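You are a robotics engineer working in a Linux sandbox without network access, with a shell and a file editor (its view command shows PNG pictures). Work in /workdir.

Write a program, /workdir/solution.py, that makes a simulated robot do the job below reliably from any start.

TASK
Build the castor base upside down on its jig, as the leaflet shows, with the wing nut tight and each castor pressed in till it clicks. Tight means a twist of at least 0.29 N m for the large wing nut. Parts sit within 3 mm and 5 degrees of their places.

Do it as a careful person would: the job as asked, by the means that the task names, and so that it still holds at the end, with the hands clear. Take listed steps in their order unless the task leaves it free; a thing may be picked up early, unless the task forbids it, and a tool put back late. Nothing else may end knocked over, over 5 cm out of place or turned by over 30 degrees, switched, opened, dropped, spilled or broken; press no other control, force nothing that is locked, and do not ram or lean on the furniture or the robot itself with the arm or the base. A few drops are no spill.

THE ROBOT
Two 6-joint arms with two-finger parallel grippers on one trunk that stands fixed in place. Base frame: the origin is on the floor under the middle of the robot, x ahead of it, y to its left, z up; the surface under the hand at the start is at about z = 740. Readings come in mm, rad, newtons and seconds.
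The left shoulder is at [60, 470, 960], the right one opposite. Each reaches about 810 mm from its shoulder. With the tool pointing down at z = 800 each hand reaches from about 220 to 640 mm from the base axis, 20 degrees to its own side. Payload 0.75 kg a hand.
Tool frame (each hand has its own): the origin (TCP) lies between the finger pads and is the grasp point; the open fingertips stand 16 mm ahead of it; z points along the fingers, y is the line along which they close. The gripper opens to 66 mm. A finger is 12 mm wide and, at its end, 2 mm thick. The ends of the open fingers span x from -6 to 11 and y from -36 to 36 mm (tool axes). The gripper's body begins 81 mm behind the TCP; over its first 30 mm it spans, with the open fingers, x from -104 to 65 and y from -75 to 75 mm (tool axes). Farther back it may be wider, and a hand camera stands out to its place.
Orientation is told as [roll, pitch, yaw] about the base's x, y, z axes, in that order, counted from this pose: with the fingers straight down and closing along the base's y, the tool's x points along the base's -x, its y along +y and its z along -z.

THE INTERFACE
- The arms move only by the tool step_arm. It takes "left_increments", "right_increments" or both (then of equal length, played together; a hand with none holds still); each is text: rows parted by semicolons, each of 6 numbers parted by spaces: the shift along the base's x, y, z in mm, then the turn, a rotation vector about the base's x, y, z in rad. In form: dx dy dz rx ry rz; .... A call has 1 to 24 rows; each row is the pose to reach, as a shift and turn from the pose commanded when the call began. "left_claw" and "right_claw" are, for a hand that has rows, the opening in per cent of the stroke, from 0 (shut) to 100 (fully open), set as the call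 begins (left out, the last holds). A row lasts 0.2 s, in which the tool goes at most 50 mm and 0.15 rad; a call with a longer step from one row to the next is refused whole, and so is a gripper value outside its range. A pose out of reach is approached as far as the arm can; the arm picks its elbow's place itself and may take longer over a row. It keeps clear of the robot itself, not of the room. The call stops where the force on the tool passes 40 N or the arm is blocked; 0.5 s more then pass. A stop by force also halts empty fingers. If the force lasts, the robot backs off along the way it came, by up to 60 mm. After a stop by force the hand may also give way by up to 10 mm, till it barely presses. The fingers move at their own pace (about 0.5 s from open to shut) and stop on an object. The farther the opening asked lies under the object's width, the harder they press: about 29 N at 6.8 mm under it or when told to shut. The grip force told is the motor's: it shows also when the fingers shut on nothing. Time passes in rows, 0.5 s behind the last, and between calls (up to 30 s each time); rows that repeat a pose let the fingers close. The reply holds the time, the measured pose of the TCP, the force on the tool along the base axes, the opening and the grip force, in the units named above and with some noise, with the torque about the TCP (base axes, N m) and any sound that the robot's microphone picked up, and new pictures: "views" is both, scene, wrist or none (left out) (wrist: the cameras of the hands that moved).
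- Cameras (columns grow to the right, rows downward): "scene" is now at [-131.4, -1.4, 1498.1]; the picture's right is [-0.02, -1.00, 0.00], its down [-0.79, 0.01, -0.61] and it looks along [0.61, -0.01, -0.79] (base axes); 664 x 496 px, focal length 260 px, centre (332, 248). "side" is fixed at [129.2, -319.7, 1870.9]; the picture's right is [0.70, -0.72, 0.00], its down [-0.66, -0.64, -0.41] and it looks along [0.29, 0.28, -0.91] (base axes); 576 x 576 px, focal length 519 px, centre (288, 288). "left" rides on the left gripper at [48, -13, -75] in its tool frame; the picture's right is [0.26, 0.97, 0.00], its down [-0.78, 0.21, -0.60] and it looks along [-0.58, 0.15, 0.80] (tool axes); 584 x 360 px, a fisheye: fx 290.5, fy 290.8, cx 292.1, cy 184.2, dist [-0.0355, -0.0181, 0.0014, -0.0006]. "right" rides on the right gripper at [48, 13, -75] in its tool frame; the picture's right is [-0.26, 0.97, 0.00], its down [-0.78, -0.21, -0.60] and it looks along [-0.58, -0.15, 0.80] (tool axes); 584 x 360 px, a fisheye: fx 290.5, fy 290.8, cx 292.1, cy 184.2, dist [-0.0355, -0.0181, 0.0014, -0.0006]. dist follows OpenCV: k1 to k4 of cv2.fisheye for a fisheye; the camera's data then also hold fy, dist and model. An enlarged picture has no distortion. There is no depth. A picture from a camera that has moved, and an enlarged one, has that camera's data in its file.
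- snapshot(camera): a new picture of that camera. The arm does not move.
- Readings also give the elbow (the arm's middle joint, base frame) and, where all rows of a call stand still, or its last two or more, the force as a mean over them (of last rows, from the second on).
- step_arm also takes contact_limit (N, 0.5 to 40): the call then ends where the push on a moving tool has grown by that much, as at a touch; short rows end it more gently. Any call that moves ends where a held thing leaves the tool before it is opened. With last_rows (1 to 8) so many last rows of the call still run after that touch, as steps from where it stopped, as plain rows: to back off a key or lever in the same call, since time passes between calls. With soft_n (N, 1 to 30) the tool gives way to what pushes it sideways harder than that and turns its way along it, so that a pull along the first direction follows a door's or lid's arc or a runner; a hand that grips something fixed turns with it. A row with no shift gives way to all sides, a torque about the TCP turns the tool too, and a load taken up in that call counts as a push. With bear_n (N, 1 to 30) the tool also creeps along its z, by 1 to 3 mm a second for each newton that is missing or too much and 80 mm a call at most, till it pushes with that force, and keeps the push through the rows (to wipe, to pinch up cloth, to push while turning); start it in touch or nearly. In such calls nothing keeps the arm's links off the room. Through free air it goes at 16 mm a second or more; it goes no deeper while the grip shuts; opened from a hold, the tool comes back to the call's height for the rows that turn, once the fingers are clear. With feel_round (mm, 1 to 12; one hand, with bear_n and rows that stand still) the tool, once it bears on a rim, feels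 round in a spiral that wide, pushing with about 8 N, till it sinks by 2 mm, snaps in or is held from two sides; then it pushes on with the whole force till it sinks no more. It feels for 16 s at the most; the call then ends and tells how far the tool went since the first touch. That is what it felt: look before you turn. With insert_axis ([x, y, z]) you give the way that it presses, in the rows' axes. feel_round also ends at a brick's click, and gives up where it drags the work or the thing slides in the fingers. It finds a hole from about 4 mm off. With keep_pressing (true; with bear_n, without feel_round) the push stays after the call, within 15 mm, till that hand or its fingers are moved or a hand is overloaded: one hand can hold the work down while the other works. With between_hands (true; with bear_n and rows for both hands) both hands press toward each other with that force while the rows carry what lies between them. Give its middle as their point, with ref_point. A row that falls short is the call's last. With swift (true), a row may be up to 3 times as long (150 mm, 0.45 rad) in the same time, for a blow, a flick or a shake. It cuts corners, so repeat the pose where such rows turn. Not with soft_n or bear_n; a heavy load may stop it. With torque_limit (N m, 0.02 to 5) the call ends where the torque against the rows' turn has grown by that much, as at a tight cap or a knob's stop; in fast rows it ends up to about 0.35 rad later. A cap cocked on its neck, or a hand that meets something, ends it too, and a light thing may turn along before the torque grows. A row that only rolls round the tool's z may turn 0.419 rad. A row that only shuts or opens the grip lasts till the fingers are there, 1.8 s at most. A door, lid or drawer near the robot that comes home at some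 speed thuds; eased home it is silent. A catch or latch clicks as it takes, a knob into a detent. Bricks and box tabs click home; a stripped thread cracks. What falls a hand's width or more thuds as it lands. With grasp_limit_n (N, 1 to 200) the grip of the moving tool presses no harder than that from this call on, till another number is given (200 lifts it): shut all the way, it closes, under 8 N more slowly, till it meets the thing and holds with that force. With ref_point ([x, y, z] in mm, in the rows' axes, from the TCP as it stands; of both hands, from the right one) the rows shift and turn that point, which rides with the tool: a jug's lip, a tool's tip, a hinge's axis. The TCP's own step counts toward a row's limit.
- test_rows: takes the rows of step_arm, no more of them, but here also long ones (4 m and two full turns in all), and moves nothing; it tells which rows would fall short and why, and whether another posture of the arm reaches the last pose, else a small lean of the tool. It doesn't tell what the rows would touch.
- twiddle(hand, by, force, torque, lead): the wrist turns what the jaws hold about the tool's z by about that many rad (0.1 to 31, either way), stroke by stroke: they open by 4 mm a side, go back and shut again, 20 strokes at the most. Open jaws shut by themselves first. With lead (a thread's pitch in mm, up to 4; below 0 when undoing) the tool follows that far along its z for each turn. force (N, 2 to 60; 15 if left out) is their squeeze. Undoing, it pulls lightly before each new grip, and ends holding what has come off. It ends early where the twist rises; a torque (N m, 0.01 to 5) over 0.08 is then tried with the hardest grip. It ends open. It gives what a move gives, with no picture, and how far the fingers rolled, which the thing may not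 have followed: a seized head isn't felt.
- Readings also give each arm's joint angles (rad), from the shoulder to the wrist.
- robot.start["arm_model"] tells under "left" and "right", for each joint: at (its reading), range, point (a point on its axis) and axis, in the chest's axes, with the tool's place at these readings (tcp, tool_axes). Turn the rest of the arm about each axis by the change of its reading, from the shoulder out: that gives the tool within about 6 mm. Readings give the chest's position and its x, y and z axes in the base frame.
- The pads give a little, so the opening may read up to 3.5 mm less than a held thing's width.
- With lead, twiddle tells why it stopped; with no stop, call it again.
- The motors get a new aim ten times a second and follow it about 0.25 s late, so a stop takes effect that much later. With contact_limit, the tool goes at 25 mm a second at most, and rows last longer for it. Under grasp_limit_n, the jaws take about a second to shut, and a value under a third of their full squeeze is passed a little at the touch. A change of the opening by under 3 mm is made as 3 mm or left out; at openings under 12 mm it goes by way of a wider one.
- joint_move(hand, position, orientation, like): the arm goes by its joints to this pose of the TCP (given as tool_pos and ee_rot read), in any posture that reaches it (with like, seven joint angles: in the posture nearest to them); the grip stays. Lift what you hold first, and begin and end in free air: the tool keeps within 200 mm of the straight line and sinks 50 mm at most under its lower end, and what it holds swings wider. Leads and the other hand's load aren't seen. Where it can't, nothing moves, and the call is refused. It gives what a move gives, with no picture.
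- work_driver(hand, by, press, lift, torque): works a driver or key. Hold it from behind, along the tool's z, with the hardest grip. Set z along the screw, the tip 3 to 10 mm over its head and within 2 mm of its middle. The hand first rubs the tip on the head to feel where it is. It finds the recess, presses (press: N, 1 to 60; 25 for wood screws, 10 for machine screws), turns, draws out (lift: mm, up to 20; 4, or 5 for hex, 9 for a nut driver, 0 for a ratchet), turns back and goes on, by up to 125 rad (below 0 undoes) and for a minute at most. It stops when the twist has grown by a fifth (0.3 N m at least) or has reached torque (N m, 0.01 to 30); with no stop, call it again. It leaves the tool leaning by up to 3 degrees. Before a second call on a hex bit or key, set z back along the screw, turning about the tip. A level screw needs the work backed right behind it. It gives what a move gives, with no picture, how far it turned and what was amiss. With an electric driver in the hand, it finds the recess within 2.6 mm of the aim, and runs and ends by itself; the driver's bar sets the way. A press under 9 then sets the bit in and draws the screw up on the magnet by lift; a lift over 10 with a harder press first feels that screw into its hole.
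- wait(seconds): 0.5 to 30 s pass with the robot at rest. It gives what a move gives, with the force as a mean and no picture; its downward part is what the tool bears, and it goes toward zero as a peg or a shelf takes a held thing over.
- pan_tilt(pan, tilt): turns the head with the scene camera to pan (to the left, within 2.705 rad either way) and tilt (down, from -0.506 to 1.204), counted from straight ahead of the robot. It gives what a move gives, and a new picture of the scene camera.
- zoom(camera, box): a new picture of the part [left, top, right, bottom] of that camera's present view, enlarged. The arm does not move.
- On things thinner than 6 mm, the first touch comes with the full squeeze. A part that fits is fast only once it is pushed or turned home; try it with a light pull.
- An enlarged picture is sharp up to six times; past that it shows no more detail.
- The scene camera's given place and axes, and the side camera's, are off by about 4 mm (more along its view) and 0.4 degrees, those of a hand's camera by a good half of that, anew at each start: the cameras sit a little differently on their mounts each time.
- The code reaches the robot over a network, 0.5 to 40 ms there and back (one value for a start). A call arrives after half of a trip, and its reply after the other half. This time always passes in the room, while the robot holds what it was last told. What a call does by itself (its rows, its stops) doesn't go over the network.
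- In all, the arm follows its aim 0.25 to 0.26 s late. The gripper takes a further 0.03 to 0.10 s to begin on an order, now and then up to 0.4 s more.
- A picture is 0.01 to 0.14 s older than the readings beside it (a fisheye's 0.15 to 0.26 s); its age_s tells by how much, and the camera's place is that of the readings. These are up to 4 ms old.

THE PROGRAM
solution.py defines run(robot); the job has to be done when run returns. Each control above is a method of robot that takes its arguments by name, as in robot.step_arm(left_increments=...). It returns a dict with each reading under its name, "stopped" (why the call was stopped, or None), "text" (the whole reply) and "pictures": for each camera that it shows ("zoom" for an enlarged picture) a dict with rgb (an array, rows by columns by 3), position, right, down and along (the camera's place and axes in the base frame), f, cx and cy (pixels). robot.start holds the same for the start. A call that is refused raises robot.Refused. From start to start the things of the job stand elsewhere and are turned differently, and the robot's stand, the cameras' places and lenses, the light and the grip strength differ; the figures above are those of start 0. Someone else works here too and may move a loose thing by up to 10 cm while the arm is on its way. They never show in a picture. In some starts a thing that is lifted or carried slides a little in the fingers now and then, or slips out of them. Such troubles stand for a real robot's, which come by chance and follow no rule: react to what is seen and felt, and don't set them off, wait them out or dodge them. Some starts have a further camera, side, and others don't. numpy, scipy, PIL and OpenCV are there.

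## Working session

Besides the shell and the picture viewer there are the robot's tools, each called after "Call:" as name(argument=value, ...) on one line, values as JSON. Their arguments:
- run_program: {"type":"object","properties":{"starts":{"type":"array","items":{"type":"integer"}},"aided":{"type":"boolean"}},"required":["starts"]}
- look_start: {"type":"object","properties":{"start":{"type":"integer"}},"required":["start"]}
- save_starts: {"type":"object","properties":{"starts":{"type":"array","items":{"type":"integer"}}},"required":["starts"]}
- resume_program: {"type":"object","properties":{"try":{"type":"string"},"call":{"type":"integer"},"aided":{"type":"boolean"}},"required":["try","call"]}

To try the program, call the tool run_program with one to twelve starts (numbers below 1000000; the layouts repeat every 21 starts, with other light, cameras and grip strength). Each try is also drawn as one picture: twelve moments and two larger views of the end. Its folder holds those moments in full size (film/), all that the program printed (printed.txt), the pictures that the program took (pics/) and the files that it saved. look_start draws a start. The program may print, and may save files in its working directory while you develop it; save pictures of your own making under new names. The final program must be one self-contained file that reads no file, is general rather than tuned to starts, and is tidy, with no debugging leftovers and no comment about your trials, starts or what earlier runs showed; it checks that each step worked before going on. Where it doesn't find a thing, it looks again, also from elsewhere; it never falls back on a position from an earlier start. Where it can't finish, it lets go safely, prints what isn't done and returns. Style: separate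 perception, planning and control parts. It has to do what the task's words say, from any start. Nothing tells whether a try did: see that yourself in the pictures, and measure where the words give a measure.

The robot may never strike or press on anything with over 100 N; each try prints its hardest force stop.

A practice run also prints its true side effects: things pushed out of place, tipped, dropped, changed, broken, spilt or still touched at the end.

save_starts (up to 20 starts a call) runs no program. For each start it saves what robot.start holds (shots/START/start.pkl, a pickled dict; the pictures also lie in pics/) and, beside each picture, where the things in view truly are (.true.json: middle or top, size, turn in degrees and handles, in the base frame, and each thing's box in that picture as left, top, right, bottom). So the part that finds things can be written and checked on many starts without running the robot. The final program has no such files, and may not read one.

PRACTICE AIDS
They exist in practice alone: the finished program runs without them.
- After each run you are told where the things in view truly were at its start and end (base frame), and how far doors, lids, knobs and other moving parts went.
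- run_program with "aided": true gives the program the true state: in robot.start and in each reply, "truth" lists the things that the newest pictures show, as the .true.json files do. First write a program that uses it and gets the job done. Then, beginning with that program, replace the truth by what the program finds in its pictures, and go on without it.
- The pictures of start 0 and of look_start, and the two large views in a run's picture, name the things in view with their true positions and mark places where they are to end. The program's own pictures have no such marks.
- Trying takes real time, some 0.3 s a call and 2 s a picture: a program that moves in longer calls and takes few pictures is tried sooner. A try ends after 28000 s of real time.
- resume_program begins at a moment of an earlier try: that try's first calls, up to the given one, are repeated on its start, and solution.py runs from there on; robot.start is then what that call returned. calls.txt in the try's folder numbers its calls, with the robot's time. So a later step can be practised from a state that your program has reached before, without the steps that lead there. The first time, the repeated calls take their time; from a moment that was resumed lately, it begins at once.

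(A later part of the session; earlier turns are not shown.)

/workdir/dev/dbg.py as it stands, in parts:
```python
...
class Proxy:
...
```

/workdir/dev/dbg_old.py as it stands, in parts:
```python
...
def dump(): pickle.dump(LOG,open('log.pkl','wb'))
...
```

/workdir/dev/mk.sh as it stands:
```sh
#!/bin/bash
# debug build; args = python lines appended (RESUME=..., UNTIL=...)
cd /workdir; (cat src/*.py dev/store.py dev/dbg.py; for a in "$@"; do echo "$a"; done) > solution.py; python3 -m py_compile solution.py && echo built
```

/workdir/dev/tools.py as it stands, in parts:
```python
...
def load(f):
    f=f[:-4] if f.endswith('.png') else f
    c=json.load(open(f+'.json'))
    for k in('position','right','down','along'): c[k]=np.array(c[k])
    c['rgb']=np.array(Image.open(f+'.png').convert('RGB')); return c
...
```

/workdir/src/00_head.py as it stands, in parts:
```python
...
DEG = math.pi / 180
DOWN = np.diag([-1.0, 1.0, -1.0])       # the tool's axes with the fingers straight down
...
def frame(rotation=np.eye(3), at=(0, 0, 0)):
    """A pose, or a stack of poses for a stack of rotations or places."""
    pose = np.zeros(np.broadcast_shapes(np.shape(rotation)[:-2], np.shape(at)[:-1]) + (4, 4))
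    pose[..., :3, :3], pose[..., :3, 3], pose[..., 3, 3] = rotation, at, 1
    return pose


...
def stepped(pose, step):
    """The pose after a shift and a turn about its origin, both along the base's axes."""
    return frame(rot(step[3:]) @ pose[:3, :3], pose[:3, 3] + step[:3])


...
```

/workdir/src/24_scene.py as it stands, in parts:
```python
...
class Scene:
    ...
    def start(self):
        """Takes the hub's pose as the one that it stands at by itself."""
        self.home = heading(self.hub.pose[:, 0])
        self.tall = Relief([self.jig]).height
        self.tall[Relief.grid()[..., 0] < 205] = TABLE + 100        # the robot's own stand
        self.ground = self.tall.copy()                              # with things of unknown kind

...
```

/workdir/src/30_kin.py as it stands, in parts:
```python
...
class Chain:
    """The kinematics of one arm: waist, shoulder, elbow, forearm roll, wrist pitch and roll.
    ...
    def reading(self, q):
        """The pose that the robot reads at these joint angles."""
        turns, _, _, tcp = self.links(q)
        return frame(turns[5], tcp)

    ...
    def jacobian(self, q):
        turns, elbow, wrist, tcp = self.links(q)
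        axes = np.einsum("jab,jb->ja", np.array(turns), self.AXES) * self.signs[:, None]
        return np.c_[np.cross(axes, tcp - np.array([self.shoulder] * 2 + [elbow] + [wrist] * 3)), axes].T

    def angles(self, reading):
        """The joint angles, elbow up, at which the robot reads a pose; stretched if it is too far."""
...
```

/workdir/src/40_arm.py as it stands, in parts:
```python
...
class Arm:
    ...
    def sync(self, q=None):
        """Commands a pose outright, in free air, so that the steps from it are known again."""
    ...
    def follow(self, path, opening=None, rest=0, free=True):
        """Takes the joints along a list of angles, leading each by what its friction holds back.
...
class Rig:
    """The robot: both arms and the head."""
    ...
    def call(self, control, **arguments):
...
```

```bash
cd /workdir/dev; cat > m_joint.py <<'E'
from lib import *
def series(run):
    L=pickle.load(open(f'/workdir/runs/{run}/log.pkl','rb')); st=pickle.load(open('/workdir/shots/0/start.pkl','rb'))
    ch={a:Chain(st['arm_model'][a],st['chest position']) for a in('left','right')}; cmd={a:None for a in ch}; out=[]; prev={}
    for e in L:
        if 'reply' not in e or 'left_tool_pos' not in e['reply']: continue
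        r,k=e['reply'],e['args']
        for a in ch:
            q=ch[a].angles(frame(Rotation.from_euler('xyz',r[a+'_ee_rot']).as_matrix()@DOWN,r[a+'_tool_pos']))
            old=cmd[a]; rows=None
            if e['name']=='joint_move' and k['hand']==a: cmd[a]=frame(Rotation.from_euler('xyz',k['orientation']).as_matrix()@DOWN,k['position'])
            elif a+'_increments' in k and cmd[a] is not None:
                R=np.array([x.split() for x in k[a+'_increments'].split(';')],float); rows=ch[a].angles(np.array([stepped(old,x) for x in R])); cmd[a]=stepped(old,R[-1])
                if r['stopped']: cmd[a]=None
            if cmd[a] is not None and old is not None and a in prev:
                out.append(dict(n=e['n'],t=r['t'],a=a,a0=ch[a].angles(old),a1=ch[a].angles(cmd[a]),rows=rows,q0=prev[a],q1=q,where=e['where'],F=np.array(r[a+'_ft_force']),T=np.array(r[a+'_torque']),raw=np.array(r[a+'_joint angles'])[Chain.JOINTS],ch=ch[a],w=r[a+'_grip_width']))
            prev[a]=q
    return out
if __name__=='__main__':
    np.set_printoptions(precision=2,suppress=True,linewidth=220,formatter={'float':lambda x:'%5.2f'%x})
    lo,hi=int(sys.argv[2]),int(sys.argv[3])
    for s in series(sys.argv[1]):
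        if lo<=s['n']<=hi and s['rows'] is not None: print(s['n'],s['where'][-3][:5],'da',(s['a1']-s['a0'])/DEG,'dq',(s['q1']-s['q0'])/DEG,'e',(s['a1']-s['q1'])/DEG)
E
OMP_NUM_THREADS=1 python3 m_joint.py 026_start2 279 332
```

```text
279 trace da [-0.57  0.24  0.80  0.61 -1.89 -2.42] dq [-0.67  0.17  0.94  0.34 -2.40 -2.13] e [-0.13 -0.66 -0.59  0.31  0.16 -0.21]
280 settl da [ 0.05 -0.39 -0.15  0.15  0.45  0.10] dq [-0.03  0.04 -0.17  0.17  0.80 -0.01] e [-0.05 -1.09 -0.57  0.28 -0.19 -0.10]
281 settl da [ 0.01 -0.18 -0.16  0.04 -0.82  0.05] dq [-0.01  0.11 -0.86  0.30 -0.30  0.05] e [-0.03 -1.38  0.12  0.02 -0.70 -0.10]
282 settl da [ 0.00 -0.03  0.35 -0.47  0.27 -0.24] dq [-0.04 -0.13  0.34 -0.11 -0.19 -0.39] e [ 0.01 -1.28  0.13 -0.33 -0.25  0.05]
283 settl da [-0.02 -0.08  0.37  0.13 -0.02  0.52] dq [ 0.03  0.07  0.89 -0.16 -0.45  0.36] e [-0.03 -1.43 -0.39 -0.05  0.18  0.21]
284 enter da [ 0.00  0.00  0.00  0.00  0.00  0.00] dq [-0.01 -0.02  0.05  0.00 -0.04 -0.01] e [-0.03 -1.42 -0.44 -0.05  0.22  0.22]
286 settl da [ 0.00 -0.02 -1.21  0.20  0.43 -0.50] dq [ 0.01  0.01 -1.05 -0.04  0.62  0.02] e [-0.04 -1.45 -0.61  0.20  0.02 -0.30]
287 settl da [ 0.01  0.00  1.10  0.03 -0.13  0.17] dq [ 0.01  0.08  0.02  0.10  0.27  0.08] e [-0.04 -1.53  0.48  0.13 -0.38 -0.20]
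288 settl da [ 0.01  0.04 -0.41 -0.46  0.62 -0.14] dq [-0.02 -0.20  0.36 -0.19  0.54 -0.39] e [-0.01 -1.28 -0.29 -0.14 -0.30  0.05]
289 settl da [-0.00 -0.09  0.07  0.47 -1.12  0.68] dq [ 0.02  0.08 -0.20  0.15 -0.63  0.69] e [-0.03 -1.45 -0.02  0.18 -0.79  0.04]
290 enter da [ 0.00  0.00  0.00  0.00  0.00  0.00] dq [-0.01  0.02 -0.04  0.00  0.02 -0.01] e [-0.02 -1.47  0.02  0.18 -0.81  0.05]
292 settl da [ 0.00  0.01  0.65  0.06 -0.26 -0.63] dq [-0.04 -0.05  0.46  0.24 -0.68 -0.49] e [ 0.02 -1.41  0.21 -0.00 -0.38 -0.09]
293 settl da [-0.02 -0.02 -0.21 -0.39  0.76  0.49] dq [ 0.03  0.12 -0.01 -0.52  0.46  0.45] e [-0.03 -1.54  0.01  0.13 -0.09 -0.06]
294 settl da [ 0.00  0.05 -0.11  0.56 -0.77 -0.61] dq [-0.01 -0.17  0.36  0.59 -0.35 -0.58] e [-0.02 -1.33 -0.45  0.10 -0.51 -0.09]
295 settl da [-0.00 -0.06  0.13 -0.51 -0.23  0.64] dq [-0.04  0.08 -0.17 -0.49 -0.49  0.44] e [ 0.02 -1.46 -0.16  0.08 -0.25  0.11]
296 enter da [ 0.00  0.00  0.00  0.00  0.00  0.00] dq [ 0.00  0.01  0.01 -0.00 -0.01  0.00] e [ 0.02 -1.47 -0.17  0.08 -0.24  0.11]
298 settl da [-0.02  0.01 -0.02  0.70  0.97 -0.77] dq [ 0.04 -0.04  0.25  0.48  0.78 -0.45] e [-0.04 -1.42 -0.43  0.30 -0.04 -0.21]
299 settl da [ 0.01 -0.02 -0.63 -0.59 -0.09  0.69] dq [-0.03  0.04 -0.11 -0.02 -0.33  0.22] e [ 0.00 -1.47 -0.95 -0.27  0.19  0.27]
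300 settl da [-0.01  0.01 -0.25 -0.00  0.34 -0.58] dq [ 0.03  0.03 -0.16 -0.15  0.33  0.01] e [-0.04 -1.49 -1.04 -0.12  0.20 -0.33]
301 settl da [ 0.01  0.02  0.32  0.09 -0.87  0.66] dq [-0.01 -0.03 -0.48 -0.15 -0.31  0.41] e [-0.02 -1.45 -0.24  0.12 -0.36 -0.08]
302 enter da [ 0.00  0.00  0.00  0.00  0.00  0.00] dq [-0.01 -0.03  0.07  0.02 -0.15 -0.01] e [-0.01 -1.42 -0.31  0.10 -0.20 -0.07]
304 trace da [ 0.24  1.82  1.06 -0.35 -1.14 -0.41] dq [ 0.00  0.28  0.52  0.03 -1.25 -0.75] e [ 0.23  0.13  0.23 -0.28 -0.09  0.27]
306 trace da [-0.19 -2.69 -1.62  0.23  1.05 -0.32] dq [ 0.01 -0.16 -0.70 -0.06  0.91  0.00] e [ 0.03 -2.40 -0.69  0.01  0.04 -0.05]
307 trace da [ 0.17  1.90 -0.57 -0.24  1.67  0.62] dq [ 0.05  0.20 -0.40 -0.34  1.22  0.60] e [ 0.16 -0.70 -0.86  0.10  0.49 -0.02]
308 settl da [-0.08 -0.41  0.25  0.71  0.14 -0.68] dq [ 0.07  0.00 -0.04  0.43  0.32 -0.48] e [ 0.00 -1.11 -0.56  0.38  0.31 -0.22]
309 settl da [ 0.00 -0.20  0.09 -0.60  0.07  0.81] dq [-0.02  0.06 -0.16  0.11  0.30  0.21] e [ 0.03 -1.37 -0.31 -0.33  0.07  0.37]
310 settl da [-0.01 -0.07 -0.03 -0.12 -0.58  0.08] dq [-0.02 -0.05  0.09 -0.06 -0.16  0.18] e [ 0.04 -1.39 -0.44 -0.39 -0.35  0.28]
311 settl da [-0.02 -0.06  0.03 -0.04  0.14 -0.13] dq [-0.00  0.14 -0.31 -0.10 -0.02  0.09] e [ 0.03 -1.59 -0.10 -0.34 -0.20  0.06]
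312 enter da [ 0.00  0.00  0.00  0.00  0.00  0.00] dq [ 0.00  0.01  0.01 -0.00 -0.01  0.00] e [ 0.03 -1.60 -0.11 -0.34 -0.19  0.06]
314 settl da [-0.01  0.04 -0.14 -0.06  0.73 -0.41] dq [ 0.01 -0.09 -0.24 -0.36  0.95 -0.27] e [ 0.01 -1.46 -0.00 -0.04 -0.41 -0.08]
315 settl da [-0.00 -0.03  0.81  0.49 -1.50  0.68] dq [-0.02 -0.01  0.72  0.28 -1.63  0.37] e [ 0.03 -1.48  0.09  0.18 -0.28  0.23]
316 settl da [-0.01 -0.01 -0.23  0.08  0.88 -0.72] dq [ 0.04  0.03  0.16  0.20  0.40 -0.45] e [-0.02 -1.52 -0.30  0.06  0.20 -0.04]
317 settl da [ 0.01  0.01 -0.03 -0.62 -0.76  0.71] dq [-0.01  0.05 -0.08 -0.41 -0.31  0.42] e [ 0.01 -1.57 -0.26 -0.15 -0.25  0.26]
318 enter da [ 0.00  0.00  0.00  0.00  0.00  0.00] dq [-0.01  0.03 -0.03  0.00  0.01 -0.01] e [ 0.02 -1.60 -0.23 -0.15 -0.25  0.27]
320 settl da [-0.00  0.05 -0.07  0.66  0.77 -0.67] dq [-0.00 -0.07  0.79  0.43 -0.14 -0.43] e [ 0.02 -1.48 -1.08  0.08  0.66  0.02]
321 settl da [-0.00 -0.02 -0.77 -0.49  0.41  0.61] dq [-0.02 -0.09 -1.06 -0.10  1.09  0.38] e [ 0.03 -1.40 -0.80 -0.31 -0.02  0.25]
322 settl da [-0.01 -0.05  0.19  0.12 -0.63 -0.60] dq [ 0.02  0.11 -0.51 -0.14 -0.49  0.04] e [ 0.00 -1.56 -0.10 -0.05 -0.16 -0.39]
323 settl da [ 0.00  0.03  0.77  0.29  0.10 -0.10] dq [ 0.01 -0.05  1.16  0.07 -0.30 -0.31] e [ 0.00 -1.48 -0.48  0.17  0.24 -0.18]
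324 enter da [ 0.00  0.00  0.00  0.00  0.00  0.00] dq [-0.04 -0.02  0.05  0.13 -0.02 -0.14] e [ 0.04 -1.46 -0.54  0.03  0.26 -0.04]
326 settl da [-0.02 -0.03 -1.06 -0.43  0.34  0.38] dq [ 0.01  0.01 -1.14 -0.23  0.46  0.42] e [ 0.02 -1.50 -0.47 -0.17  0.13 -0.08]
327 settl da [-0.00 -0.00  1.10  0.46 -0.10 -0.65] dq [ 0.02  0.02  1.21  0.18 -0.29 -0.40] e [-0.00 -1.52 -0.57  0.11  0.32 -0.34]
328 settl da [ 0.01  0.01 -1.06 -0.53 -0.20  0.56] dq [-0.03 -0.11 -0.61 -0.06  0.13 -0.06] e [ 0.04 -1.41 -1.03 -0.36  0.00  0.28]
329 settl da [-0.01 -0.05  0.20  0.15  0.39  0.05] dq [ 0.04  0.03  0.44 -0.13 -0.30  0.25] e [-0.02 -1.48 -1.27 -0.08  0.69  0.07]
330 enter da [ 0.00  0.00  0.00  0.00  0.00  0.00] dq [-0.01 -0.02  0.05  0.00 -0.02 -0.01] e [-0.01 -1.46 -1.32 -0.08  0.72  0.08]
332 trace da [ 0.26  1.77  1.37 -0.39 -2.12  0.25] dq [ 0.20  0.69  0.92 -0.36 -1.48  0.25] e [ 0.05 -0.37 -0.86 -0.11  0.08  0.08]
```

```bash
cd /workdir; cat > dev/e_jit.py <<'E'
def run(robot):
    rig=Rig(Proxy(robot)); arm=rig.arms[1]; R=[]
    try:
        arm.sync()
        for name,q in(('A',[0.3,0.75,0.85,0.1,1.2,0.]),('B',[0.3,0.2,1.8,0.1,1.1,0.])):
            q=np.array(q)
            arm.follow([q],rest=2)
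            def go(tag,rows,**k):
                r=rig.call('step_arm',right_increments='; '.join(' '.join('%.6f'%v for v in x) for x in rows),**k); R.append((name,tag,arm.q.copy(),np.array(r['right_tool_pos']),np.array(r['right_joint angles']),r['text']))
            z=arm.chain.reading(arm.aim)[:3,2]
            for tag,d,n,k in(('zero',[0]*6,1,{}),('tiny',[0,.002,0,0,0,0],1,{}),('y.05',[0,.05,0,0,0,0],1,{}),('y.5',[0,.5,0,0,0,0],1,{}),('y.5x3',[0,.5,0,0,0,0],3,{}),('roll',[0,0,0,*(z*.01)],1,{}),('y3',[0,3,0,0,0,0],1,{}),('y3x3',[0,3,0,0,0,0],3,{}),('y3cl',[0,3,0,0,0,0],1,dict(contact_limit=30))):
                for i in range(12): go(tag,[np.array(d)*(-1)**i]*n,**k)
            for i in range(8):
                arm.sync(q+np.array([.005*(-1)**i,0,0,0,0,0])); R.append((name,'jm',arm.q.copy(),arm.chain.reading(arm.q)[:3,3],None,''))
    finally: pickle.dump(R,open('R.pkl','wb'))
E
dev/mk.sh "$(cat dev/e_jit.py)"
```

```text
built
```

Call:
run_program(starts=[0])

```text
start 0: the program ran to its end; ended at 196 s after 235 calls; force stops 0; side effects: none; picture: runs/027_start0/film.png
truly, at the start (base frame, mm): stool leg middle [405.0, 237.0, 760.0], turned 5.0 degrees; castor bush middle [279.0, -311.0, 752.0], turned 180.0 degrees; stool leg middle [338.0, 379.0, 760.0], turned -111.0 degrees; castor bush middle [358.0, -165.0, 752.0], turned -89.0 degrees; stool leg middle [452.0, 390.0, 760.0], turned 89.0 degrees; castor bush middle [290.0, -134.0, 750.0], turned -36.0 degrees; stool leg middle [514.0, 373.0, 760.0], turned 90.0 degrees; castor bush middle [597.0, -15.0, 764.0], turned 129.0 degrees; stool leg middle [646.0, 360.0, 760.0], turned -109.0 degrees; castor bush middle [484.0, -227.0, 752.0], turned 160.0 degrees;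 clamp disc middle [670.0, -269.0, 748.0], turned -97.0 degrees; clamp washer middle [330.0, -250.0, 763.0], turned -90.0 degrees; stool castor middle [293.0, -167.0, 761.0], turned 28.0 degrees; stool castor middle [663.0, -341.0, 761.0], turned -1.0 degrees; stool castor middle [448.0, -515.0, 761.0], turned 132.0 degrees; stool castor middle [536.0, -255.0, 761.0], turned 74.0 degrees
truly, at the end (base frame, mm): stool leg middle [405.0, 237.0, 760.0], turned 5.0 degrees; castor bush middle [279.0, -311.0, 752.0], turned 180.0 degrees; stool leg middle [338.0, 379.0, 760.0], turned -111.0 degrees; castor bush middle [358.0, -165.0, 752.0], turned -89.0 degrees; stool leg middle [452.0, 390.0, 760.0], turned 89.0 degrees; castor bush middle [290.0, -134.0, 750.0], turned -36.0 degrees; stool leg middle [514.0, 373.0, 760.0], turned 90.0 degrees; castor bush middle [597.0, -15.0, 764.0], turned 129.0 degrees; stool leg middle [646.0, 360.0, 760.0], turned -109.0 degrees; castor bush middle [484.0, -227.0, 752.0], turned 160.0 degrees; clamp disc middle [670.0, -269.0, 748.0], turned -97.0 degrees; clamp washer middle [330.0, -250.0, 763.0], turned -90.0 degrees; stool castor middle [293.0, -167.0, 761.0], turned 28.0 degrees; stool castor middle [663.0, -341.0, 761.0], turned -1.0 degrees; stool castor middle [448.0, -515.0, 761.0], turned 132.0 degrees; stool castor middle [536.0, -255.0, 761.0], turned 74.0 degrees
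```

```bash
cd /workdir; python3 - <<'E'
import pickle,numpy as np,itertools
np.set_printoptions(precision=2,suppress=True,linewidth=220,formatter={'float':lambda x:'%5.2f'%x})
R=pickle.load(open('runs/027_start0/R.pkl','rb'))
for k,g in itertools.groupby(R,lambda r:r[:2]):
    g=list(g); q=np.array([r[2] for r in g])*57.3; p=np.array([r[3] for r in g])
    print(k,'std2 q',np.diff(q[::2],axis=0).std(0)/1.41,'p',np.diff(p[::2],axis=0).std(0)/1.41,'alt',(p[::2]-p[1::2]).mean(0))
print(R[40][5])
for r in R[36:48]: print(r[2]*57.3,r[3])
E
```

```text
('A', 'zero') std2 q [ 0.00  0.04  0.07  0.01  0.07  0.02] p [ 0.03  0.03  0.06] alt [-0.05 -0.12  0.05]
('A', 'tiny') std2 q [ 0.01  0.01  0.02  0.02  0.01  0.01] p [ 0.03  0.03  0.03] alt [ 0.00 -0.02  0.05]
('A', 'y.05') std2 q [ 0.01  0.04  0.10  0.04  0.08  0.03] p [ 0.06  0.08  0.21] alt [-0.07 -0.07 -0.12]
('A', 'y.5') std2 q [ 0.00  0.01  0.02  0.00  0.01  0.00] p [ 0.03  0.03  0.03] alt [-0.02  0.00  0.03]
('A', 'y.5x3') std2 q [ 0.00  0.06  0.11  0.00  0.10  0.01] p [ 0.07  0.04  0.20] alt [ 0.00  0.00  0.00]
('A', 'roll') std2 q [ 0.01  0.09  0.08  0.06  0.06  0.17] p [ 0.10  0.09  0.68] alt [ 0.02 -0.03  0.05]
('A', 'y3') std2 q [ 0.03  0.03  0.09  0.01  0.03  0.03] p [ 0.15  0.28  0.88] alt [ 0.15 -0.05  0.42]
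('A', 'y3x3') std2 q [ 0.05  0.05  0.07  0.05  0.05  0.17] p [ 0.22  0.43  0.81] alt [ 0.17  0.33  0.65]
('A', 'y3cl') std2 q [ 0.03  0.03  0.23  0.02  0.08  0.05] p [ 0.58  0.22  1.09] alt [ 0.15  0.05  0.43]
('A', 'jm') std2 q [ 0.10  0.05  0.21  0.06  0.05  0.05] p [ 0.41  0.97  1.06] alt [-0.53  4.12  0.70]
('B', 'zero') std2 q [ 0.00  0.03  0.03  0.00  0.04  0.03] p [ 0.10  0.03  0.07] alt [ 0.02  0.00 -0.07]
('B', 'tiny') std2 q [ 0.01  0.02  0.03  0.00  0.04  0.01] p [ 0.05  0.06  0.03] alt [ 0.00 -0.03 -0.05]
('B', 'y.05') std2 q [ 0.01  0.02  0.03  0.00  0.04  0.06] p [ 0.03  0.07  0.05] alt [-0.02  0.03 -0.08]
('B', 'y.5') std2 q [ 0.05  0.02  0.03  0.00  0.04  0.05] p [ 0.10  0.33  0.03] alt [-0.02 -0.03 -0.03]
('B', 'y.5x3') std2 q [ 0.00  0.01  0.02  0.00  0.03  0.02] p [ 0.06  0.03  0.04] alt [-0.02  0.00 -0.05]
('B', 'roll') std2 q [ 0.01  0.01  0.02  0.00  0.05  0.09] p [ 0.15  0.06  0.00] alt [-0.00 -0.02 -0.03]
('B', 'y3') std2 q [ 0.04  0.02  0.05  0.04  0.03  0.14] p [ 0.38  0.22  0.16] alt [-0.28  0.80 -0.07]
('B', 'y3x3') std2 q [ 0.04  0.01  0.04  0.00  0.03  0.04] p [ 0.11  0.27  0.15] alt [-0.20  0.68  0.00]
('B', 'y3cl') std2 q [ 0.07  0.01  0.01  0.00  0.02  0.10] p [ 0.15  0.48  0.10] alt [-0.37  0.72 -0.02]
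('B', 'jm') std2 q [ 0.12  0.00  0.02  0.17  0.03  0.12] p [ 0.17  0.64  0.15] alt [-0.70  2.05  0.10]
t: 34.0
left_tool_pos: [351.2, 226.3, 1077.9]
left_ee_rot: [0.012, 0.009, -0.003]
left_ft_force: [0.1, 0.4, -0.3]
left_torque: [0.03, 0.02, 0.0]
left_grip_width: 66.1
left_finger_force: 0.0
left_joint angles: [0.698, 0.08, 0.0, 1.412, -0.003, 1.663, 0.693]
left_elbow: [124.1, 416.2, 1254.1]
right_tool_pos: [643.8, -270.1, 943.3]
right_ee_rot: [0.112, -0.351, 0.26]
right_ft_force: [-3.8, -1.0, -0.4]
right_torque: [-0.01, -0.05, -0.02]
right_grip_width: 66.1
right_finger_force: 0.0
right_joint angles: [0.298, 0.749, 0.0, 0.853, 0.106, 1.187, -0.005]
right_elbow: [297.0, -397.0, 1139.1]
right joints allow a turn about the tool's z of: [2.967, -2.967]
chest position: [-0.1, -0.1, 960.1]
chest axes: [[1.0, 0.0, 0.0], [0.0, 1.0, 0.0], [0.0, 0.0, 1.0]]
head pan, tilt: [-0.017, 0.913]
[17.06 42.87 48.96  6.12 67.97 -0.26] [643.70 -270.20 943.40]
[17.06 42.87 48.96  6.12 67.97 -0.26] [643.70 -270.20 943.40]
[17.06 42.90 48.91  6.12 67.99 -0.26] [643.80 -270.20 943.40]
[17.06 42.90 48.93  6.12 67.97 -0.26] [643.80 -270.20 943.30]
[17.07 42.91 48.91  6.11 67.98 -0.25] [643.80 -270.10 943.30]
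[17.07 42.91 48.91  6.11 67.98 -0.25] [643.80 -270.10 943.30]
[17.07 42.91 48.93  6.11 67.96 -0.25] [643.80 -270.10 943.20]
[17.07 42.94 48.87  6.11 67.98 -0.25] [643.90 -270.10 943.20]
[17.07 42.94 48.89  6.12 67.97 -0.25] [643.90 -270.10 943.10]
[17.07 42.94 48.89  6.12 67.97 -0.25] [643.90 -270.10 943.10]
[17.07 42.94 48.89  6.12 67.97 -0.25] [643.90 -270.10 943.10]
[17.07 42.94 48.91  6.12 67.95 -0.26] [643.90 -270.10 943.00]
```

```bash
cd /workdir; python3 - <<'E'
import pickle,numpy as np,itertools
np.set_printoptions(precision=2,suppress=True,linewidth=220,formatter={'float':lambda x:'%5.2f'%x})
R=pickle.load(open('runs/027_start0/R.pkl','rb'))
for r in R[58:116:1]: print(r[1],r[2]*57.3,r[3])
E
```

```text
y.5x3 [17.04 42.98 48.99  6.13 67.95 -0.28] [643.70 -270.40 942.10]
y.5x3 [17.04 43.01 48.92  6.13 67.99 -0.28] [643.80 -270.40 942.20]
roll [17.05 43.16 48.38  6.09 68.44  0.17] [644.10 -270.30 943.40]
roll [17.03 43.48 47.74  6.06 68.97 -0.06] [644.50 -270.40 943.50]
roll [17.06 43.43 48.30  5.99 68.42  0.32] [644.40 -270.40 941.10]
roll [17.03 43.51 48.15  6.18 68.64 -0.08] [644.10 -270.20 941.00]
roll [17.06 43.52 48.45  5.94 68.27  0.49] [644.40 -270.60 939.30]
roll [17.04 43.44 48.66  6.09 68.07  0.01] [644.30 -270.40 939.10]
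roll [17.04 43.44 48.67  6.10 68.06  0.01] [644.30 -270.40 939.00]
roll [17.04 43.41 48.73  6.10 68.03  0.01] [644.20 -270.40 939.00]
roll [17.04 43.41 48.75  6.10 68.01  0.01] [644.20 -270.40 938.90]
roll [17.04 43.41 48.75  6.10 68.01  0.01] [644.20 -270.40 938.90]
roll [17.04 43.41 48.75  6.10 68.01  0.01] [644.20 -270.40 938.90]
roll [17.03 43.52 48.55  6.10 68.22  0.02] [644.20 -270.50 938.80]
y3 [17.11 43.56 48.04  6.05 68.45  0.13] [644.90 -269.50 941.30]
y3 [17.21 43.43 48.32  6.02 68.29  0.22] [644.20 -268.70 941.10]
y3 [17.20 43.49 47.89  6.00 68.49  0.23] [645.00 -268.60 943.00]
y3 [17.20 43.45 48.04  6.01 68.43  0.22] [644.70 -268.70 942.50]
y3 [17.21 43.46 48.04  6.01 68.42  0.23] [644.70 -268.60 942.40]
y3 [17.19 43.54 48.15  6.02 68.35  0.21] [644.60 -268.80 940.90]
y3 [17.19 43.54 48.27  6.03 68.35  0.21] [644.20 -268.90 940.20]
y3 [17.17 43.55 48.27  6.04 68.34  0.18] [644.30 -269.10 940.10]
y3 [17.22 43.53 48.29  6.02 68.32  0.24] [644.10 -268.60 940.10]
y3 [17.24 43.55 48.28  6.01 68.32  0.26] [644.10 -268.40 940.00]
y3 [17.23 43.54 48.29  6.01 68.31  0.25] [644.10 -268.50 940.00]
y3 [17.21 43.56 48.29  6.02 68.31  0.22] [644.20 -268.70 939.90]
y3x3 [17.19 43.54 48.32  6.03 68.29  0.20] [644.20 -268.90 939.90]
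y3x3 [17.11 43.63 48.30  6.14 68.39 -0.28] [644.10 -269.40 939.00]
y3x3 [17.07 43.64 48.27  6.18 68.43 -0.38] [644.20 -269.70 939.10]
y3x3 [17.07 43.64 48.27  6.18 68.43 -0.38] [644.20 -269.70 939.10]
y3x3 [17.15 43.64 48.26  6.15 68.42 -0.30] [644.00 -269.00 939.10]
y3x3 [17.07 43.66 48.20  6.13 68.57 -0.24] [644.00 -269.90 939.10]
y3x3 [17.09 43.56 48.17  6.16 68.48 -0.36] [644.30 -269.50 940.50]
y3x3 [17.07 43.56 48.18  6.23 68.48 -0.40] [644.30 -269.50 940.50]
y3x3 [17.09 43.51 47.89  6.28 68.53 -0.40] [645.00 -268.90 942.80]
y3x3 [17.05 43.62 47.68  6.29 68.75 -0.42] [645.10 -269.30 942.70]
y3x3 [17.05 43.62 47.69  6.29 68.73 -0.42] [645.10 -269.30 942.60]
y3x3 [17.09 43.63 48.17  6.19 68.54 -0.42] [644.10 -269.50 939.70]
y3cl [17.13 43.58 48.26  6.24 68.49 -0.40] [643.80 -269.00 939.70]
y3cl [17.11 43.60 48.22  6.24 68.51 -0.41] [643.90 -269.10 939.70]
y3cl [17.16 43.58 48.26  6.23 68.49 -0.37] [643.70 -268.70 939.70]
y3cl [17.15 43.60 48.22  6.23 68.50 -0.38] [643.80 -268.80 939.70]
y3cl [17.09 43.59 47.99  6.26 68.51 -0.33] [644.70 -269.00 941.30]
y3cl [17.11 43.59 48.00  6.27 68.51 -0.38] [644.60 -268.80 941.30]
y3cl [17.09 43.60 47.97  6.28 68.53 -0.40] [644.70 -269.00 941.30]
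y3cl [17.10 43.55 48.52  6.25 68.43 -0.44] [643.20 -269.40 938.40]
y3cl [17.13 43.55 48.48  6.24 68.41 -0.41] [643.30 -269.10 938.70]
y3cl [17.17 43.68 48.18  6.22 68.58 -0.34] [643.60 -268.60 939.00]
y3cl [17.18 43.65 48.02  6.19 68.65 -0.26] [643.90 -268.50 940.30]
y3cl [17.13 43.67 47.98  6.21 68.67 -0.31] [644.10 -268.90 940.30]
jm [17.54 43.70 48.12  5.66 68.70  0.07] [642.60 -266.60 938.80]
jm [17.13 43.61 48.64  5.49 68.87 -0.03] [642.00 -272.00 936.30]
jm [17.39 43.63 48.62  5.69 68.86  0.04] [641.00 -268.70 936.30]
jm [17.12 43.58 48.69  5.60 68.96 -0.01] [641.50 -271.90 936.20]
jm [17.40 43.67 48.42  5.70 69.12  0.18] [640.80 -268.60 936.80]
jm [17.14 43.54 48.73  5.68 68.95  0.08] [641.30 -271.50 936.40]
jm [17.58 43.56 48.45  5.53 69.20  0.20] [640.00 -267.40 937.60]
jm [17.03 43.55 48.46  5.70 69.20  0.16] [641.70 -272.40 937.80]
```

```bash
cd /workdir/dev; cat > m_j2.py <<'E'
from m_joint import *
np.set_printoptions(precision=2,suppress=True,linewidth=220,formatter={'float':lambda x:'%5.2f'%x})
lo,hi=int(sys.argv[2]),int(sys.argv[3]); X=[];Y=[]
for s in series(sys.argv[1]):
    if lo<=s['n']<=hi and s['rows'] is not None and s['where'][-3][:5] in('settl','enter'):
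        J=s['ch'].jacobian(s['q1']); tau=J[:3].T@s['F']/1000+J[3:].T@s['T']
        X.append((s['a1']-s['q1'])/DEG); Y.append(tau)
        print(s['n'],s['where'][-3][:5],'dq',(s['q1']-s['q0'])/DEG,'e',X[-1],'tau',tau)
E
OMP_NUM_THREADS=1 python3 m_j2.py 026_start2 279 332
```

```text
280 settl dq [-0.03  0.04 -0.17  0.17  0.80 -0.01] e [-0.05 -1.09 -0.57  0.28 -0.19 -0.10] tau [-0.12  1.73  2.00 -0.02  1.08  0.02]
281 settl dq [-0.01  0.11 -0.86  0.30 -0.30  0.05] e [-0.03 -1.38  0.12  0.02 -0.70 -0.10] tau [ 0.10  1.09  0.75 -0.01  0.24 -0.04]
282 settl dq [-0.04 -0.13  0.34 -0.11 -0.19 -0.39] e [ 0.01 -1.28  0.13 -0.33 -0.25  0.05] tau [-0.29  0.72  0.21 -0.00 -0.24  0.04]
283 settl dq [ 0.03  0.07  0.89 -0.16 -0.45  0.36] e [-0.03 -1.43 -0.39 -0.05  0.18  0.21] tau [-0.18 -0.04 -1.18 -0.05 -1.16 -0.02]
284 enter dq [-0.01 -0.02  0.05  0.00 -0.04 -0.01] e [-0.03 -1.42 -0.44 -0.05  0.22  0.22] tau [-0.07 -0.33 -1.13  0.03 -0.96 -0.00]
286 settl dq [ 0.01  0.01 -1.05 -0.04  0.62  0.02] e [-0.04 -1.45 -0.61  0.20  0.02 -0.30] tau [ 0.42  2.15  1.99  0.09  0.89 -0.05]
287 settl dq [ 0.01  0.08  0.02  0.10  0.27  0.08] e [-0.04 -1.53  0.48  0.13 -0.38 -0.20] tau [ 0.04  0.18 -0.65  0.02 -0.78  0.00]
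288 settl dq [-0.02 -0.20  0.36 -0.19  0.54 -0.39] e [-0.01 -1.28 -0.29 -0.14 -0.30  0.05] tau [-0.00  1.37  1.97  0.07  1.25  0.02]
289 settl dq [ 0.02  0.08 -0.20  0.15 -0.63  0.69] e [-0.03 -1.45 -0.02  0.18 -0.79  0.04] tau [-0.07  1.20  1.13 -0.10  0.60 -0.03]
290 enter dq [-0.01  0.02 -0.04  0.00  0.02 -0.01] e [-0.02 -1.47  0.02  0.18 -0.81  0.05] tau [ 0.05  0.27  0.36 -0.04  0.29 -0.03]
292 settl dq [-0.04 -0.05  0.46  0.24 -0.68 -0.49] e [ 0.02 -1.41  0.21 -0.00 -0.38 -0.09] tau [ 0.45 -0.17 -0.81  0.08 -0.72 -0.03]
293 settl dq [ 0.03  0.12 -0.01 -0.52  0.46  0.45] e [-0.03 -1.54  0.01  0.13 -0.09 -0.06] tau [-0.48  0.52 -0.03 -0.11 -0.38 -0.02]
294 settl dq [-0.01 -0.17  0.36  0.59 -0.35 -0.58] e [-0.02 -1.33 -0.45  0.10 -0.51 -0.09] tau [-0.27  1.45  1.57 -0.11  0.87  0.01]
295 settl dq [-0.04  0.08 -0.17 -0.49 -0.49  0.44] e [ 0.02 -1.46 -0.16  0.08 -0.25  0.11] tau [-0.20  0.47 -0.66 -0.00 -0.90  0.01]
296 enter dq [ 0.00  0.01  0.01 -0.00 -0.01  0.00] e [ 0.02 -1.47 -0.17  0.08 -0.24  0.11] tau [-0.22  0.32 -0.72 -0.03 -0.86 -0.01]
298 settl dq [ 0.04 -0.04  0.25  0.48  0.78 -0.45] e [-0.04 -1.42 -0.43  0.30 -0.04 -0.21] tau [ 0.03  1.84  1.22 -0.01  0.25  0.02]
299 settl dq [-0.03  0.04 -0.11 -0.02 -0.33  0.22] e [ 0.00 -1.47 -0.95 -0.27  0.19  0.27] tau [ 0.18  0.79  0.16  0.12 -0.20 -0.01]
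300 settl dq [ 0.03  0.03 -0.16 -0.15  0.33  0.01] e [-0.04 -1.49 -1.04 -0.12  0.20 -0.33] tau [ 0.01  2.33  2.10  0.08  0.89 -0.01]
301 settl dq [-0.01 -0.03 -0.48 -0.15 -0.31  0.41] e [-0.02 -1.45 -0.24  0.12 -0.36 -0.08] tau [-0.19  0.68 -0.06 -0.01 -0.37 -0.01]
302 enter dq [-0.01 -0.03  0.07  0.02 -0.15 -0.01] e [-0.01 -1.42 -0.31  0.10 -0.20 -0.07] tau [-0.17  1.25  0.06  0.01 -0.52  0.02]
308 settl dq [ 0.07  0.00 -0.04  0.43  0.32 -0.48] e [ 0.00 -1.11 -0.56  0.38  0.31 -0.22] tau [-0.00  1.05  1.03 -0.05  0.52 -0.05]
309 settl dq [-0.02  0.06 -0.16  0.11  0.30  0.21] e [ 0.03 -1.37 -0.31 -0.33  0.07  0.37] tau [ 0.22  1.30  1.30  0.12  0.61 -0.05]
310 settl dq [-0.02 -0.05  0.09 -0.06 -0.16  0.18] e [ 0.04 -1.39 -0.44 -0.39 -0.35  0.28] tau [ 0.14  2.07  2.19  0.13  1.22  0.02]
311 settl dq [-0.00  0.14 -0.31 -0.10 -0.02  0.09] e [ 0.03 -1.59 -0.10 -0.34 -0.20  0.06] tau [-0.09  0.62  0.11  0.04 -0.18  0.01]
312 enter dq [ 0.00  0.01  0.01 -0.00 -0.01  0.00] e [ 0.03 -1.60 -0.11 -0.34 -0.19  0.06] tau [-0.10  0.74  0.14  0.01 -0.19  0.00]
314 settl dq [ 0.01 -0.09 -0.24 -0.36  0.95 -0.27] e [ 0.01 -1.46 -0.00 -0.04 -0.41 -0.08] tau [ 0.01  1.90  2.30  0.04  1.36  0.01]
315 settl dq [-0.02 -0.01  0.72  0.28 -1.63  0.37] e [ 0.03 -1.48  0.09  0.18 -0.28  0.23] tau [ 0.32  0.02 -0.64  0.04 -0.63 -0.02]
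316 settl dq [ 0.04  0.03  0.16  0.20  0.40 -0.45] e [-0.02 -1.52 -0.30  0.06  0.20 -0.04] tau [ 0.04  1.12  0.27  0.00 -0.37  0.00]
317 settl dq [-0.01  0.05 -0.08 -0.41 -0.31  0.42] e [ 0.01 -1.57 -0.26 -0.15 -0.25  0.26] tau [ 0.21  0.74 -0.46  0.12 -0.84  0.03]
318 enter dq [-0.01  0.03 -0.03  0.00  0.01 -0.01] e [ 0.02 -1.60 -0.23 -0.15 -0.25  0.27] tau [ 0.05  0.41 -0.51  0.09 -0.72  0.00]
320 settl dq [-0.00 -0.07  0.79  0.43 -0.14 -0.43] e [ 0.02 -1.48 -1.08  0.08  0.66  0.02] tau [ 0.00  0.83  0.08  0.01 -0.43 -0.00]
321 settl dq [-0.02 -0.09 -1.06 -0.10  1.09  0.38] e [ 0.03 -1.40 -0.80 -0.31 -0.02  0.25] tau [-0.17  1.62  1.75  0.04  0.90  0.05]
322 settl dq [ 0.02  0.11 -0.51 -0.14 -0.49  0.04] e [ 0.00 -1.56 -0.10 -0.05 -0.16 -0.39] tau [-0.13  0.08 -0.88 -0.04 -0.93 -0.04]
323 settl dq [ 0.01 -0.05  1.16  0.07 -0.30 -0.31] e [ 0.00 -1.48 -0.48  0.17  0.24 -0.18] tau [ 0.10 -0.28 -1.32 -0.04 -1.23 -0.02]
324 enter dq [-0.04 -0.02  0.05  0.13 -0.02 -0.14] e [ 0.04 -1.46 -0.54  0.03  0.26 -0.04] tau [ 0.41  0.36 -0.71  0.06 -0.93 -0.06]
326 settl dq [ 0.01  0.01 -1.14 -0.23  0.46  0.42] e [ 0.02 -1.50 -0.47 -0.17  0.13 -0.08] tau [ 0.03  0.43  0.11  0.08 -0.13  0.01]
327 settl dq [ 0.02  0.02  1.21  0.18 -0.29 -0.40] e [-0.00 -1.52 -0.57  0.11  0.32 -0.34] tau [ 0.07  0.24 -0.94 -0.03 -1.07 -0.01]
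328 settl dq [-0.03 -0.11 -0.61 -0.06  0.13 -0.06] e [ 0.04 -1.41 -1.03 -0.36  0.00  0.28] tau [-0.08  1.59  1.74  0.03  0.92 -0.00]
329 settl dq [ 0.04  0.03  0.44 -0.13 -0.30  0.25] e [-0.02 -1.48 -1.27 -0.08  0.69  0.07] tau [ 0.39  0.29 -1.14  0.19 -1.30  0.03]
330 enter dq [-0.01 -0.02  0.05  0.00 -0.02 -0.01] e [-0.01 -1.46 -1.32 -0.08  0.72  0.08] tau [ 0.71  0.78 -0.69  0.25 -1.16 -0.03]
```

```bash
cd /workdir; cat > dev/e_jit.py <<'E'
def run(robot):
    rig=Rig(Proxy(robot)); arm=rig.arms[1]; R=[]
    try:
        arm.sync()
        q=np.array([0.0,0.75,0.85,0.0,1.2,0.])
        for tag,d,n,cnt in(('z.3',.3,1,30),('z1',1,1,25),('z3',3,1,16),('z3/10',3,10,12),('z3+.1',3,-1,16)):
            for ax in(2,1):
                arm.sync(q); e=np.eye(6)[ax]
                def go(rows,keep=True):
                    r=rig.call('step_arm',right_increments='; '.join(' '.join('%.6f'%v for v in x) for x in rows))
                    if keep: R.append((tag,ax,arm.q.copy(),np.array(r['right_tool_pos']),np.array(r['right_ft_force'])))
                go([e*10,e*20],False)
                for i in range(cnt): go([e*d*(k+1)/n for k in range(n)] if n>0 else [e*2.8,e*2.9,e*3])
    finally: pickle.dump(R,open('R.pkl','wb'))
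E
dev/mk.sh "$(cat dev/e_jit.py)"
```

```text
built
```

Call:
run_program(starts=[0])

```text
start 0: the program ran to its end; ended at 222 s after 219 calls; force stops 0; side effects: none; picture: runs/028_start0/film.png
truly, at the start (base frame, mm): stool leg middle [405.0, 237.0, 760.0], turned 5.0 degrees; castor bush middle [279.0, -311.0, 752.0], turned 180.0 degrees; stool leg middle [338.0, 379.0, 760.0], turned -111.0 degrees; castor bush middle [358.0, -165.0, 752.0], turned -89.0 degrees; stool leg middle [452.0, 390.0, 760.0], turned 89.0 degrees; castor bush middle [290.0, -134.0, 750.0], turned -36.0 degrees; stool leg middle [514.0, 373.0, 760.0], turned 90.0 degrees; castor bush middle [597.0, -15.0, 764.0], turned 129.0 degrees; stool leg middle [646.0, 360.0, 760.0], turned -109.0 degrees; castor bush middle [484.0, -227.0, 752.0], turned 160.0 degrees; clamp disc middle [670.0, -269.0, 748.0], turned -97.0 degrees; clamp washer middle [330.0, -250.0, 763.0], turned -90.0 degrees; stool castor middle [293.0, -167.0, 761.0], turned 28.0 degrees; stool castor middle [663.0, -341.0, 761.0], turned -1.0 degrees; stool castor middle [448.0, -515.0, 761.0], turned 132.0 degrees; stool castor middle [536.0, -255.0, 761.0], turned 74.0 degrees
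truly, at the end (base frame, mm): stool leg middle [405.0, 237.0, 760.0], turned 5.0 degrees; castor bush middle [279.0, -311.0, 752.0], turned 180.0 degrees; stool leg middle [338.0, 379.0, 760.0], turned -111.0 degrees; castor bush middle [358.0, -165.0, 752.0], turned -89.0 degrees; stool leg middle [452.0, 390.0, 760.0], turned 89.0 degrees; castor bush middle [290.0, -134.0, 750.0], turned -36.0 degrees; stool leg middle [514.0, 373.0, 760.0], turned 90.0 degrees; castor bush middle [597.0, -15.0, 764.0], turned 129.0 degrees; stool leg middle [646.0, 360.0, 760.0], turned -109.0 degrees; castor bush middle [484.0, -227.0, 752.0], turned 160.0 degrees; clamp disc middle [670.0, -269.0, 748.0], turned -97.0 degrees; clamp washer middle [330.0, -250.0, 763.0], turned -90.0 degrees; stool castor middle [293.0, -167.0, 761.0], turned 28.0 degrees; stool castor middle [663.0, -341.0, 761.0], turned -1.0 degrees; stool castor middle [448.0, -515.0, 761.0], turned 132.0 degrees; stool castor middle [536.0, -255.0, 761.0], turned 74.0 degrees
```

```bash
cd /workdir; python3 - <<'E'
import pickle,numpy as np,itertools
np.set_printoptions(precision=1,suppress=True,linewidth=220,formatter={'float':lambda x:'%4.1f'%x})
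R=pickle.load(open('runs/028_start0/R.pkl','rb'))
for k,g in itertools.groupby(R,lambda r:r[:2]):
    g=list(g); q=np.array([r[2] for r in g])*57.3; p=np.array([r[3] for r in g])
    print(k,'d',np.diff(p[:,k[1]])); print('     dx',np.diff(p[:,0])); print('     q2',np.diff(q[:,2])*10)
E
```

```text
('z.3', 2) d [ 0.0  0.4  0.0  0.0  0.0  0.0  0.0  0.0  0.6 -0.1  0.3  3.1  0.0  0.0  0.0  0.0  0.0  0.1  0.0  0.1  1.3  1.0  0.0  0.9  0.3  0.1  0.0  0.0  0.0]
     dx [ 0.0 -0.3  0.1  0.0  0.0  0.2  0.1  0.0 -0.6 -0.2 -0.2  0.5  0.1  0.0 -0.1  0.1 -0.4  0.0  0.1  0.0  0.3  0.6  0.0 -0.3 -0.1  0.0  0.1  0.0  0.0]
     q2 [ 0.0 -1.7 -0.6  0.0  0.0 -1.2 -0.6  0.0 -0.2 -1.2  0.6 -4.9 -0.6  0.0 -2.1 -0.6 -0.2 -0.2 -0.6 -0.2  0.5 -6.3  0.0 -0.2 -0.1 -0.2 -0.7  0.0  0.0]
('z.3', 1) d [-0.1  0.0  0.0 -0.1  0.2  0.5  0.0  0.1  0.6  0.1  0.0  0.8  0.7  0.0  0.0  0.0  0.1  0.7  0.0  0.0  1.0  0.1  0.7  0.8  0.1  0.0  0.1  0.0  1.1]
     dx [ 0.0  0.0  0.0  0.0 -0.1  0.0  0.0  0.0 -0.3 -0.1  0.0  0.1  0.0  0.0  0.0  0.0 -0.1  0.1  0.0  0.0 -0.1  0.0 -0.1 -0.1 -0.1  0.1  0.0  0.1  0.2]
     q2 [ 0.0  0.0  0.0  0.0 -0.5 -0.1  0.0 -0.0  1.6  0.7  0.0 -0.6  0.2  0.2  0.2 -1.0  0.5  1.4  0.2  0.2  0.5 -0.0 -2.0  0.2  0.5 -0.6  2.1 -0.7 -1.8]
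('z1', 2) d [ 0.4  0.1  3.7  0.5  0.4  2.8  0.7  0.4  1.4  4.2  1.0  0.5  1.0  0.1  1.5  2.1  0.1  1.5  1.2  0.0  2.3  0.0  2.1 -0.1]
     dx [-0.1  0.0  0.4 -0.5 -0.4  0.7 -0.4 -0.1  0.1  0.9 -0.4 -0.2  0.1  0.0 -0.2 -0.1  0.1  0.3  0.1  0.0  0.1 -0.1 -0.1  0.1]
     q2 [-1.6 -0.2 -6.8  0.7 -1.1 -6.9 -1.8 -0.3 -4.1 -8.0  0.1 -2.8 -3.3 -0.3 -2.6 -2.0 -1.0 -4.7 -5.6  0.0 -7.4  0.7 -3.9 -2.1]
('z1', 1) d [-0.1  0.6  2.3  0.6  0.6  0.8  0.8  1.0  1.4  1.7  0.4  1.3  0.6  1.1  1.1  0.7  1.9  0.3  0.5  1.6  1.5  0.8  0.4  1.8]
     dx [ 0.0  0.0  0.1  0.2 -0.3  0.0  0.2  0.0 -0.3  0.2 -0.1 -0.3  0.0  0.2 -0.2  0.0 -0.1  0.2 -0.1  0.4 -0.2  0.1 -0.1  0.1]
     q2 [-0.3 -0.5  0.9 -1.6  1.4 -0.4 -1.5 -0.8  1.5 -1.8  0.3  3.6 -0.5 -1.9  0.6 -0.3 -1.5 -1.4  0.0 -1.5  0.5 -2.0  0.8 -0.0]
('z3', 2) d [ 5.1  2.7  3.6  7.5  4.7  2.8  6.3  3.8  2.5  3.7  3.4  2.6  2.4  2.7  3.5]
     dx [ 0.4 -0.3  0.0  0.8  0.3 -1.0  0.7  0.4  0.0  0.4  0.3  0.0 -0.6  0.3 -0.2]
     q2 [-11.0 -4.2 -8.5 -14.1 -8.6 -3.6 -12.3 -14.8 -8.2 -12.5 -15.2 -10.3 -8.4 -15.1 -14.9]
('z3', 1) d [ 4.3  3.2  2.4  3.6  1.7  2.9  3.9  2.9  2.3  2.8  3.1  2.9  3.4  3.8  3.2]
     dx [-0.2  0.1 -0.1  0.3 -0.2 -0.6  0.1  0.0 -0.2  0.0  0.6 -0.3  0.0  0.3  0.0]
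     q2 [ 2.0 -2.1 -0.3 -1.8  0.3  1.8 -2.7 -1.9  1.7 -2.2 -3.1  0.8 -3.4 -3.3 -3.4]
('z3/10', 2) d [ 3.5  6.2  5.1  2.4  8.7  4.0  6.2  2.5  3.0  2.1  3.6]
     dx [-0.7  1.0 -0.2 -0.3  0.7  0.1  0.8 -0.6 -0.4  0.0 -0.4]
     q2 [-4.4 -12.3 -8.0 -3.9 -14.2 -8.8 -16.4 -3.2 -6.5 -10.6 -5.7]
('z3/10', 1) d [ 3.6  3.1  3.1  3.1  2.1  4.0  1.5  3.7  3.4  2.4  3.5]
     dx [-0.2 -0.2  0.0 -0.3  0.2 -0.1  0.2  0.3 -0.2  0.4 -0.2]
     q2 [ 1.3  1.8 -2.3  0.9  0.1 -2.2 -3.5 -1.6 -1.3 -2.3 -0.7]
('z3+.1', 2) d [ 3.5  4.9  5.1  2.8  9.3  2.2  4.4  4.2  2.2  3.7  4.2  2.3  2.8  3.2  3.3]
     dx [ 0.2  0.2 -0.1 -0.1  0.9 -0.2  0.1 -0.3 -0.6  0.3  0.1  0.8  0.1  0.0 -0.2]
     q2 [-7.6 -7.0 -8.7 -6.3 -16.0 -4.7 -7.2 -10.6 -5.7 -11.3 -15.9 -14.2 -14.8 -14.5 -14.1]
('z3+.1', 1) d [ 2.7  3.4  2.1  2.9  3.1  2.9  2.7  4.2  2.1  3.3  2.8  3.0  3.2  3.2  2.3]
     dx [-0.1  0.3  0.0  0.1 -0.6  0.8 -0.2  0.0  0.0 -0.1 -0.2  0.1  0.4  0.1 -0.2]
     q2 [-0.1 -2.3 -0.9  0.1  1.6 -6.1  0.8 -0.6 -2.9 -1.0 -0.4 -0.8 -5.8 -2.1 -1.3]
```

```bash
cd /workdir; ls -l --time-style=full-iso runs/026_start2/{solution.py,notes.txt,calls.txt} runs/026_start2/st | awk '{print $7,$9}' | sed -n '1,7p;$p'; ls -l --time-style=full-iso runs/02[678]_start0/{solution.py,calls.txt} dev/store.py dev/m_joint.py| awk '{print $7,$9}'; du -sh runs/026_start2; nproc
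```

```text
00:00:00.000000000 runs/026_start2/calls.txt
20:38:02.781618336 runs/026_start2/notes.txt
19:56:11.753922587 runs/026_start2/solution.py
 
 
 
19:58:00.573517015 0039.pkl
20:37:56.853618086 1132.pkl
20:40:24.909624330 dev/m_joint.py
19:54:54.002696185 dev/store.py
00:00:00.000000000 runs/026_start0/calls.txt
19:56:14.211599915 runs/026_start0/solution.py
00:00:00.000000000 runs/027_start0/calls.txt
20:41:44.178269628 runs/027_start0/solution.py
00:00:00.000000000 runs/028_start0/calls.txt
20:46:49.577845266 runs/028_start0/solution.py
380M	runs/026_start2
2
```

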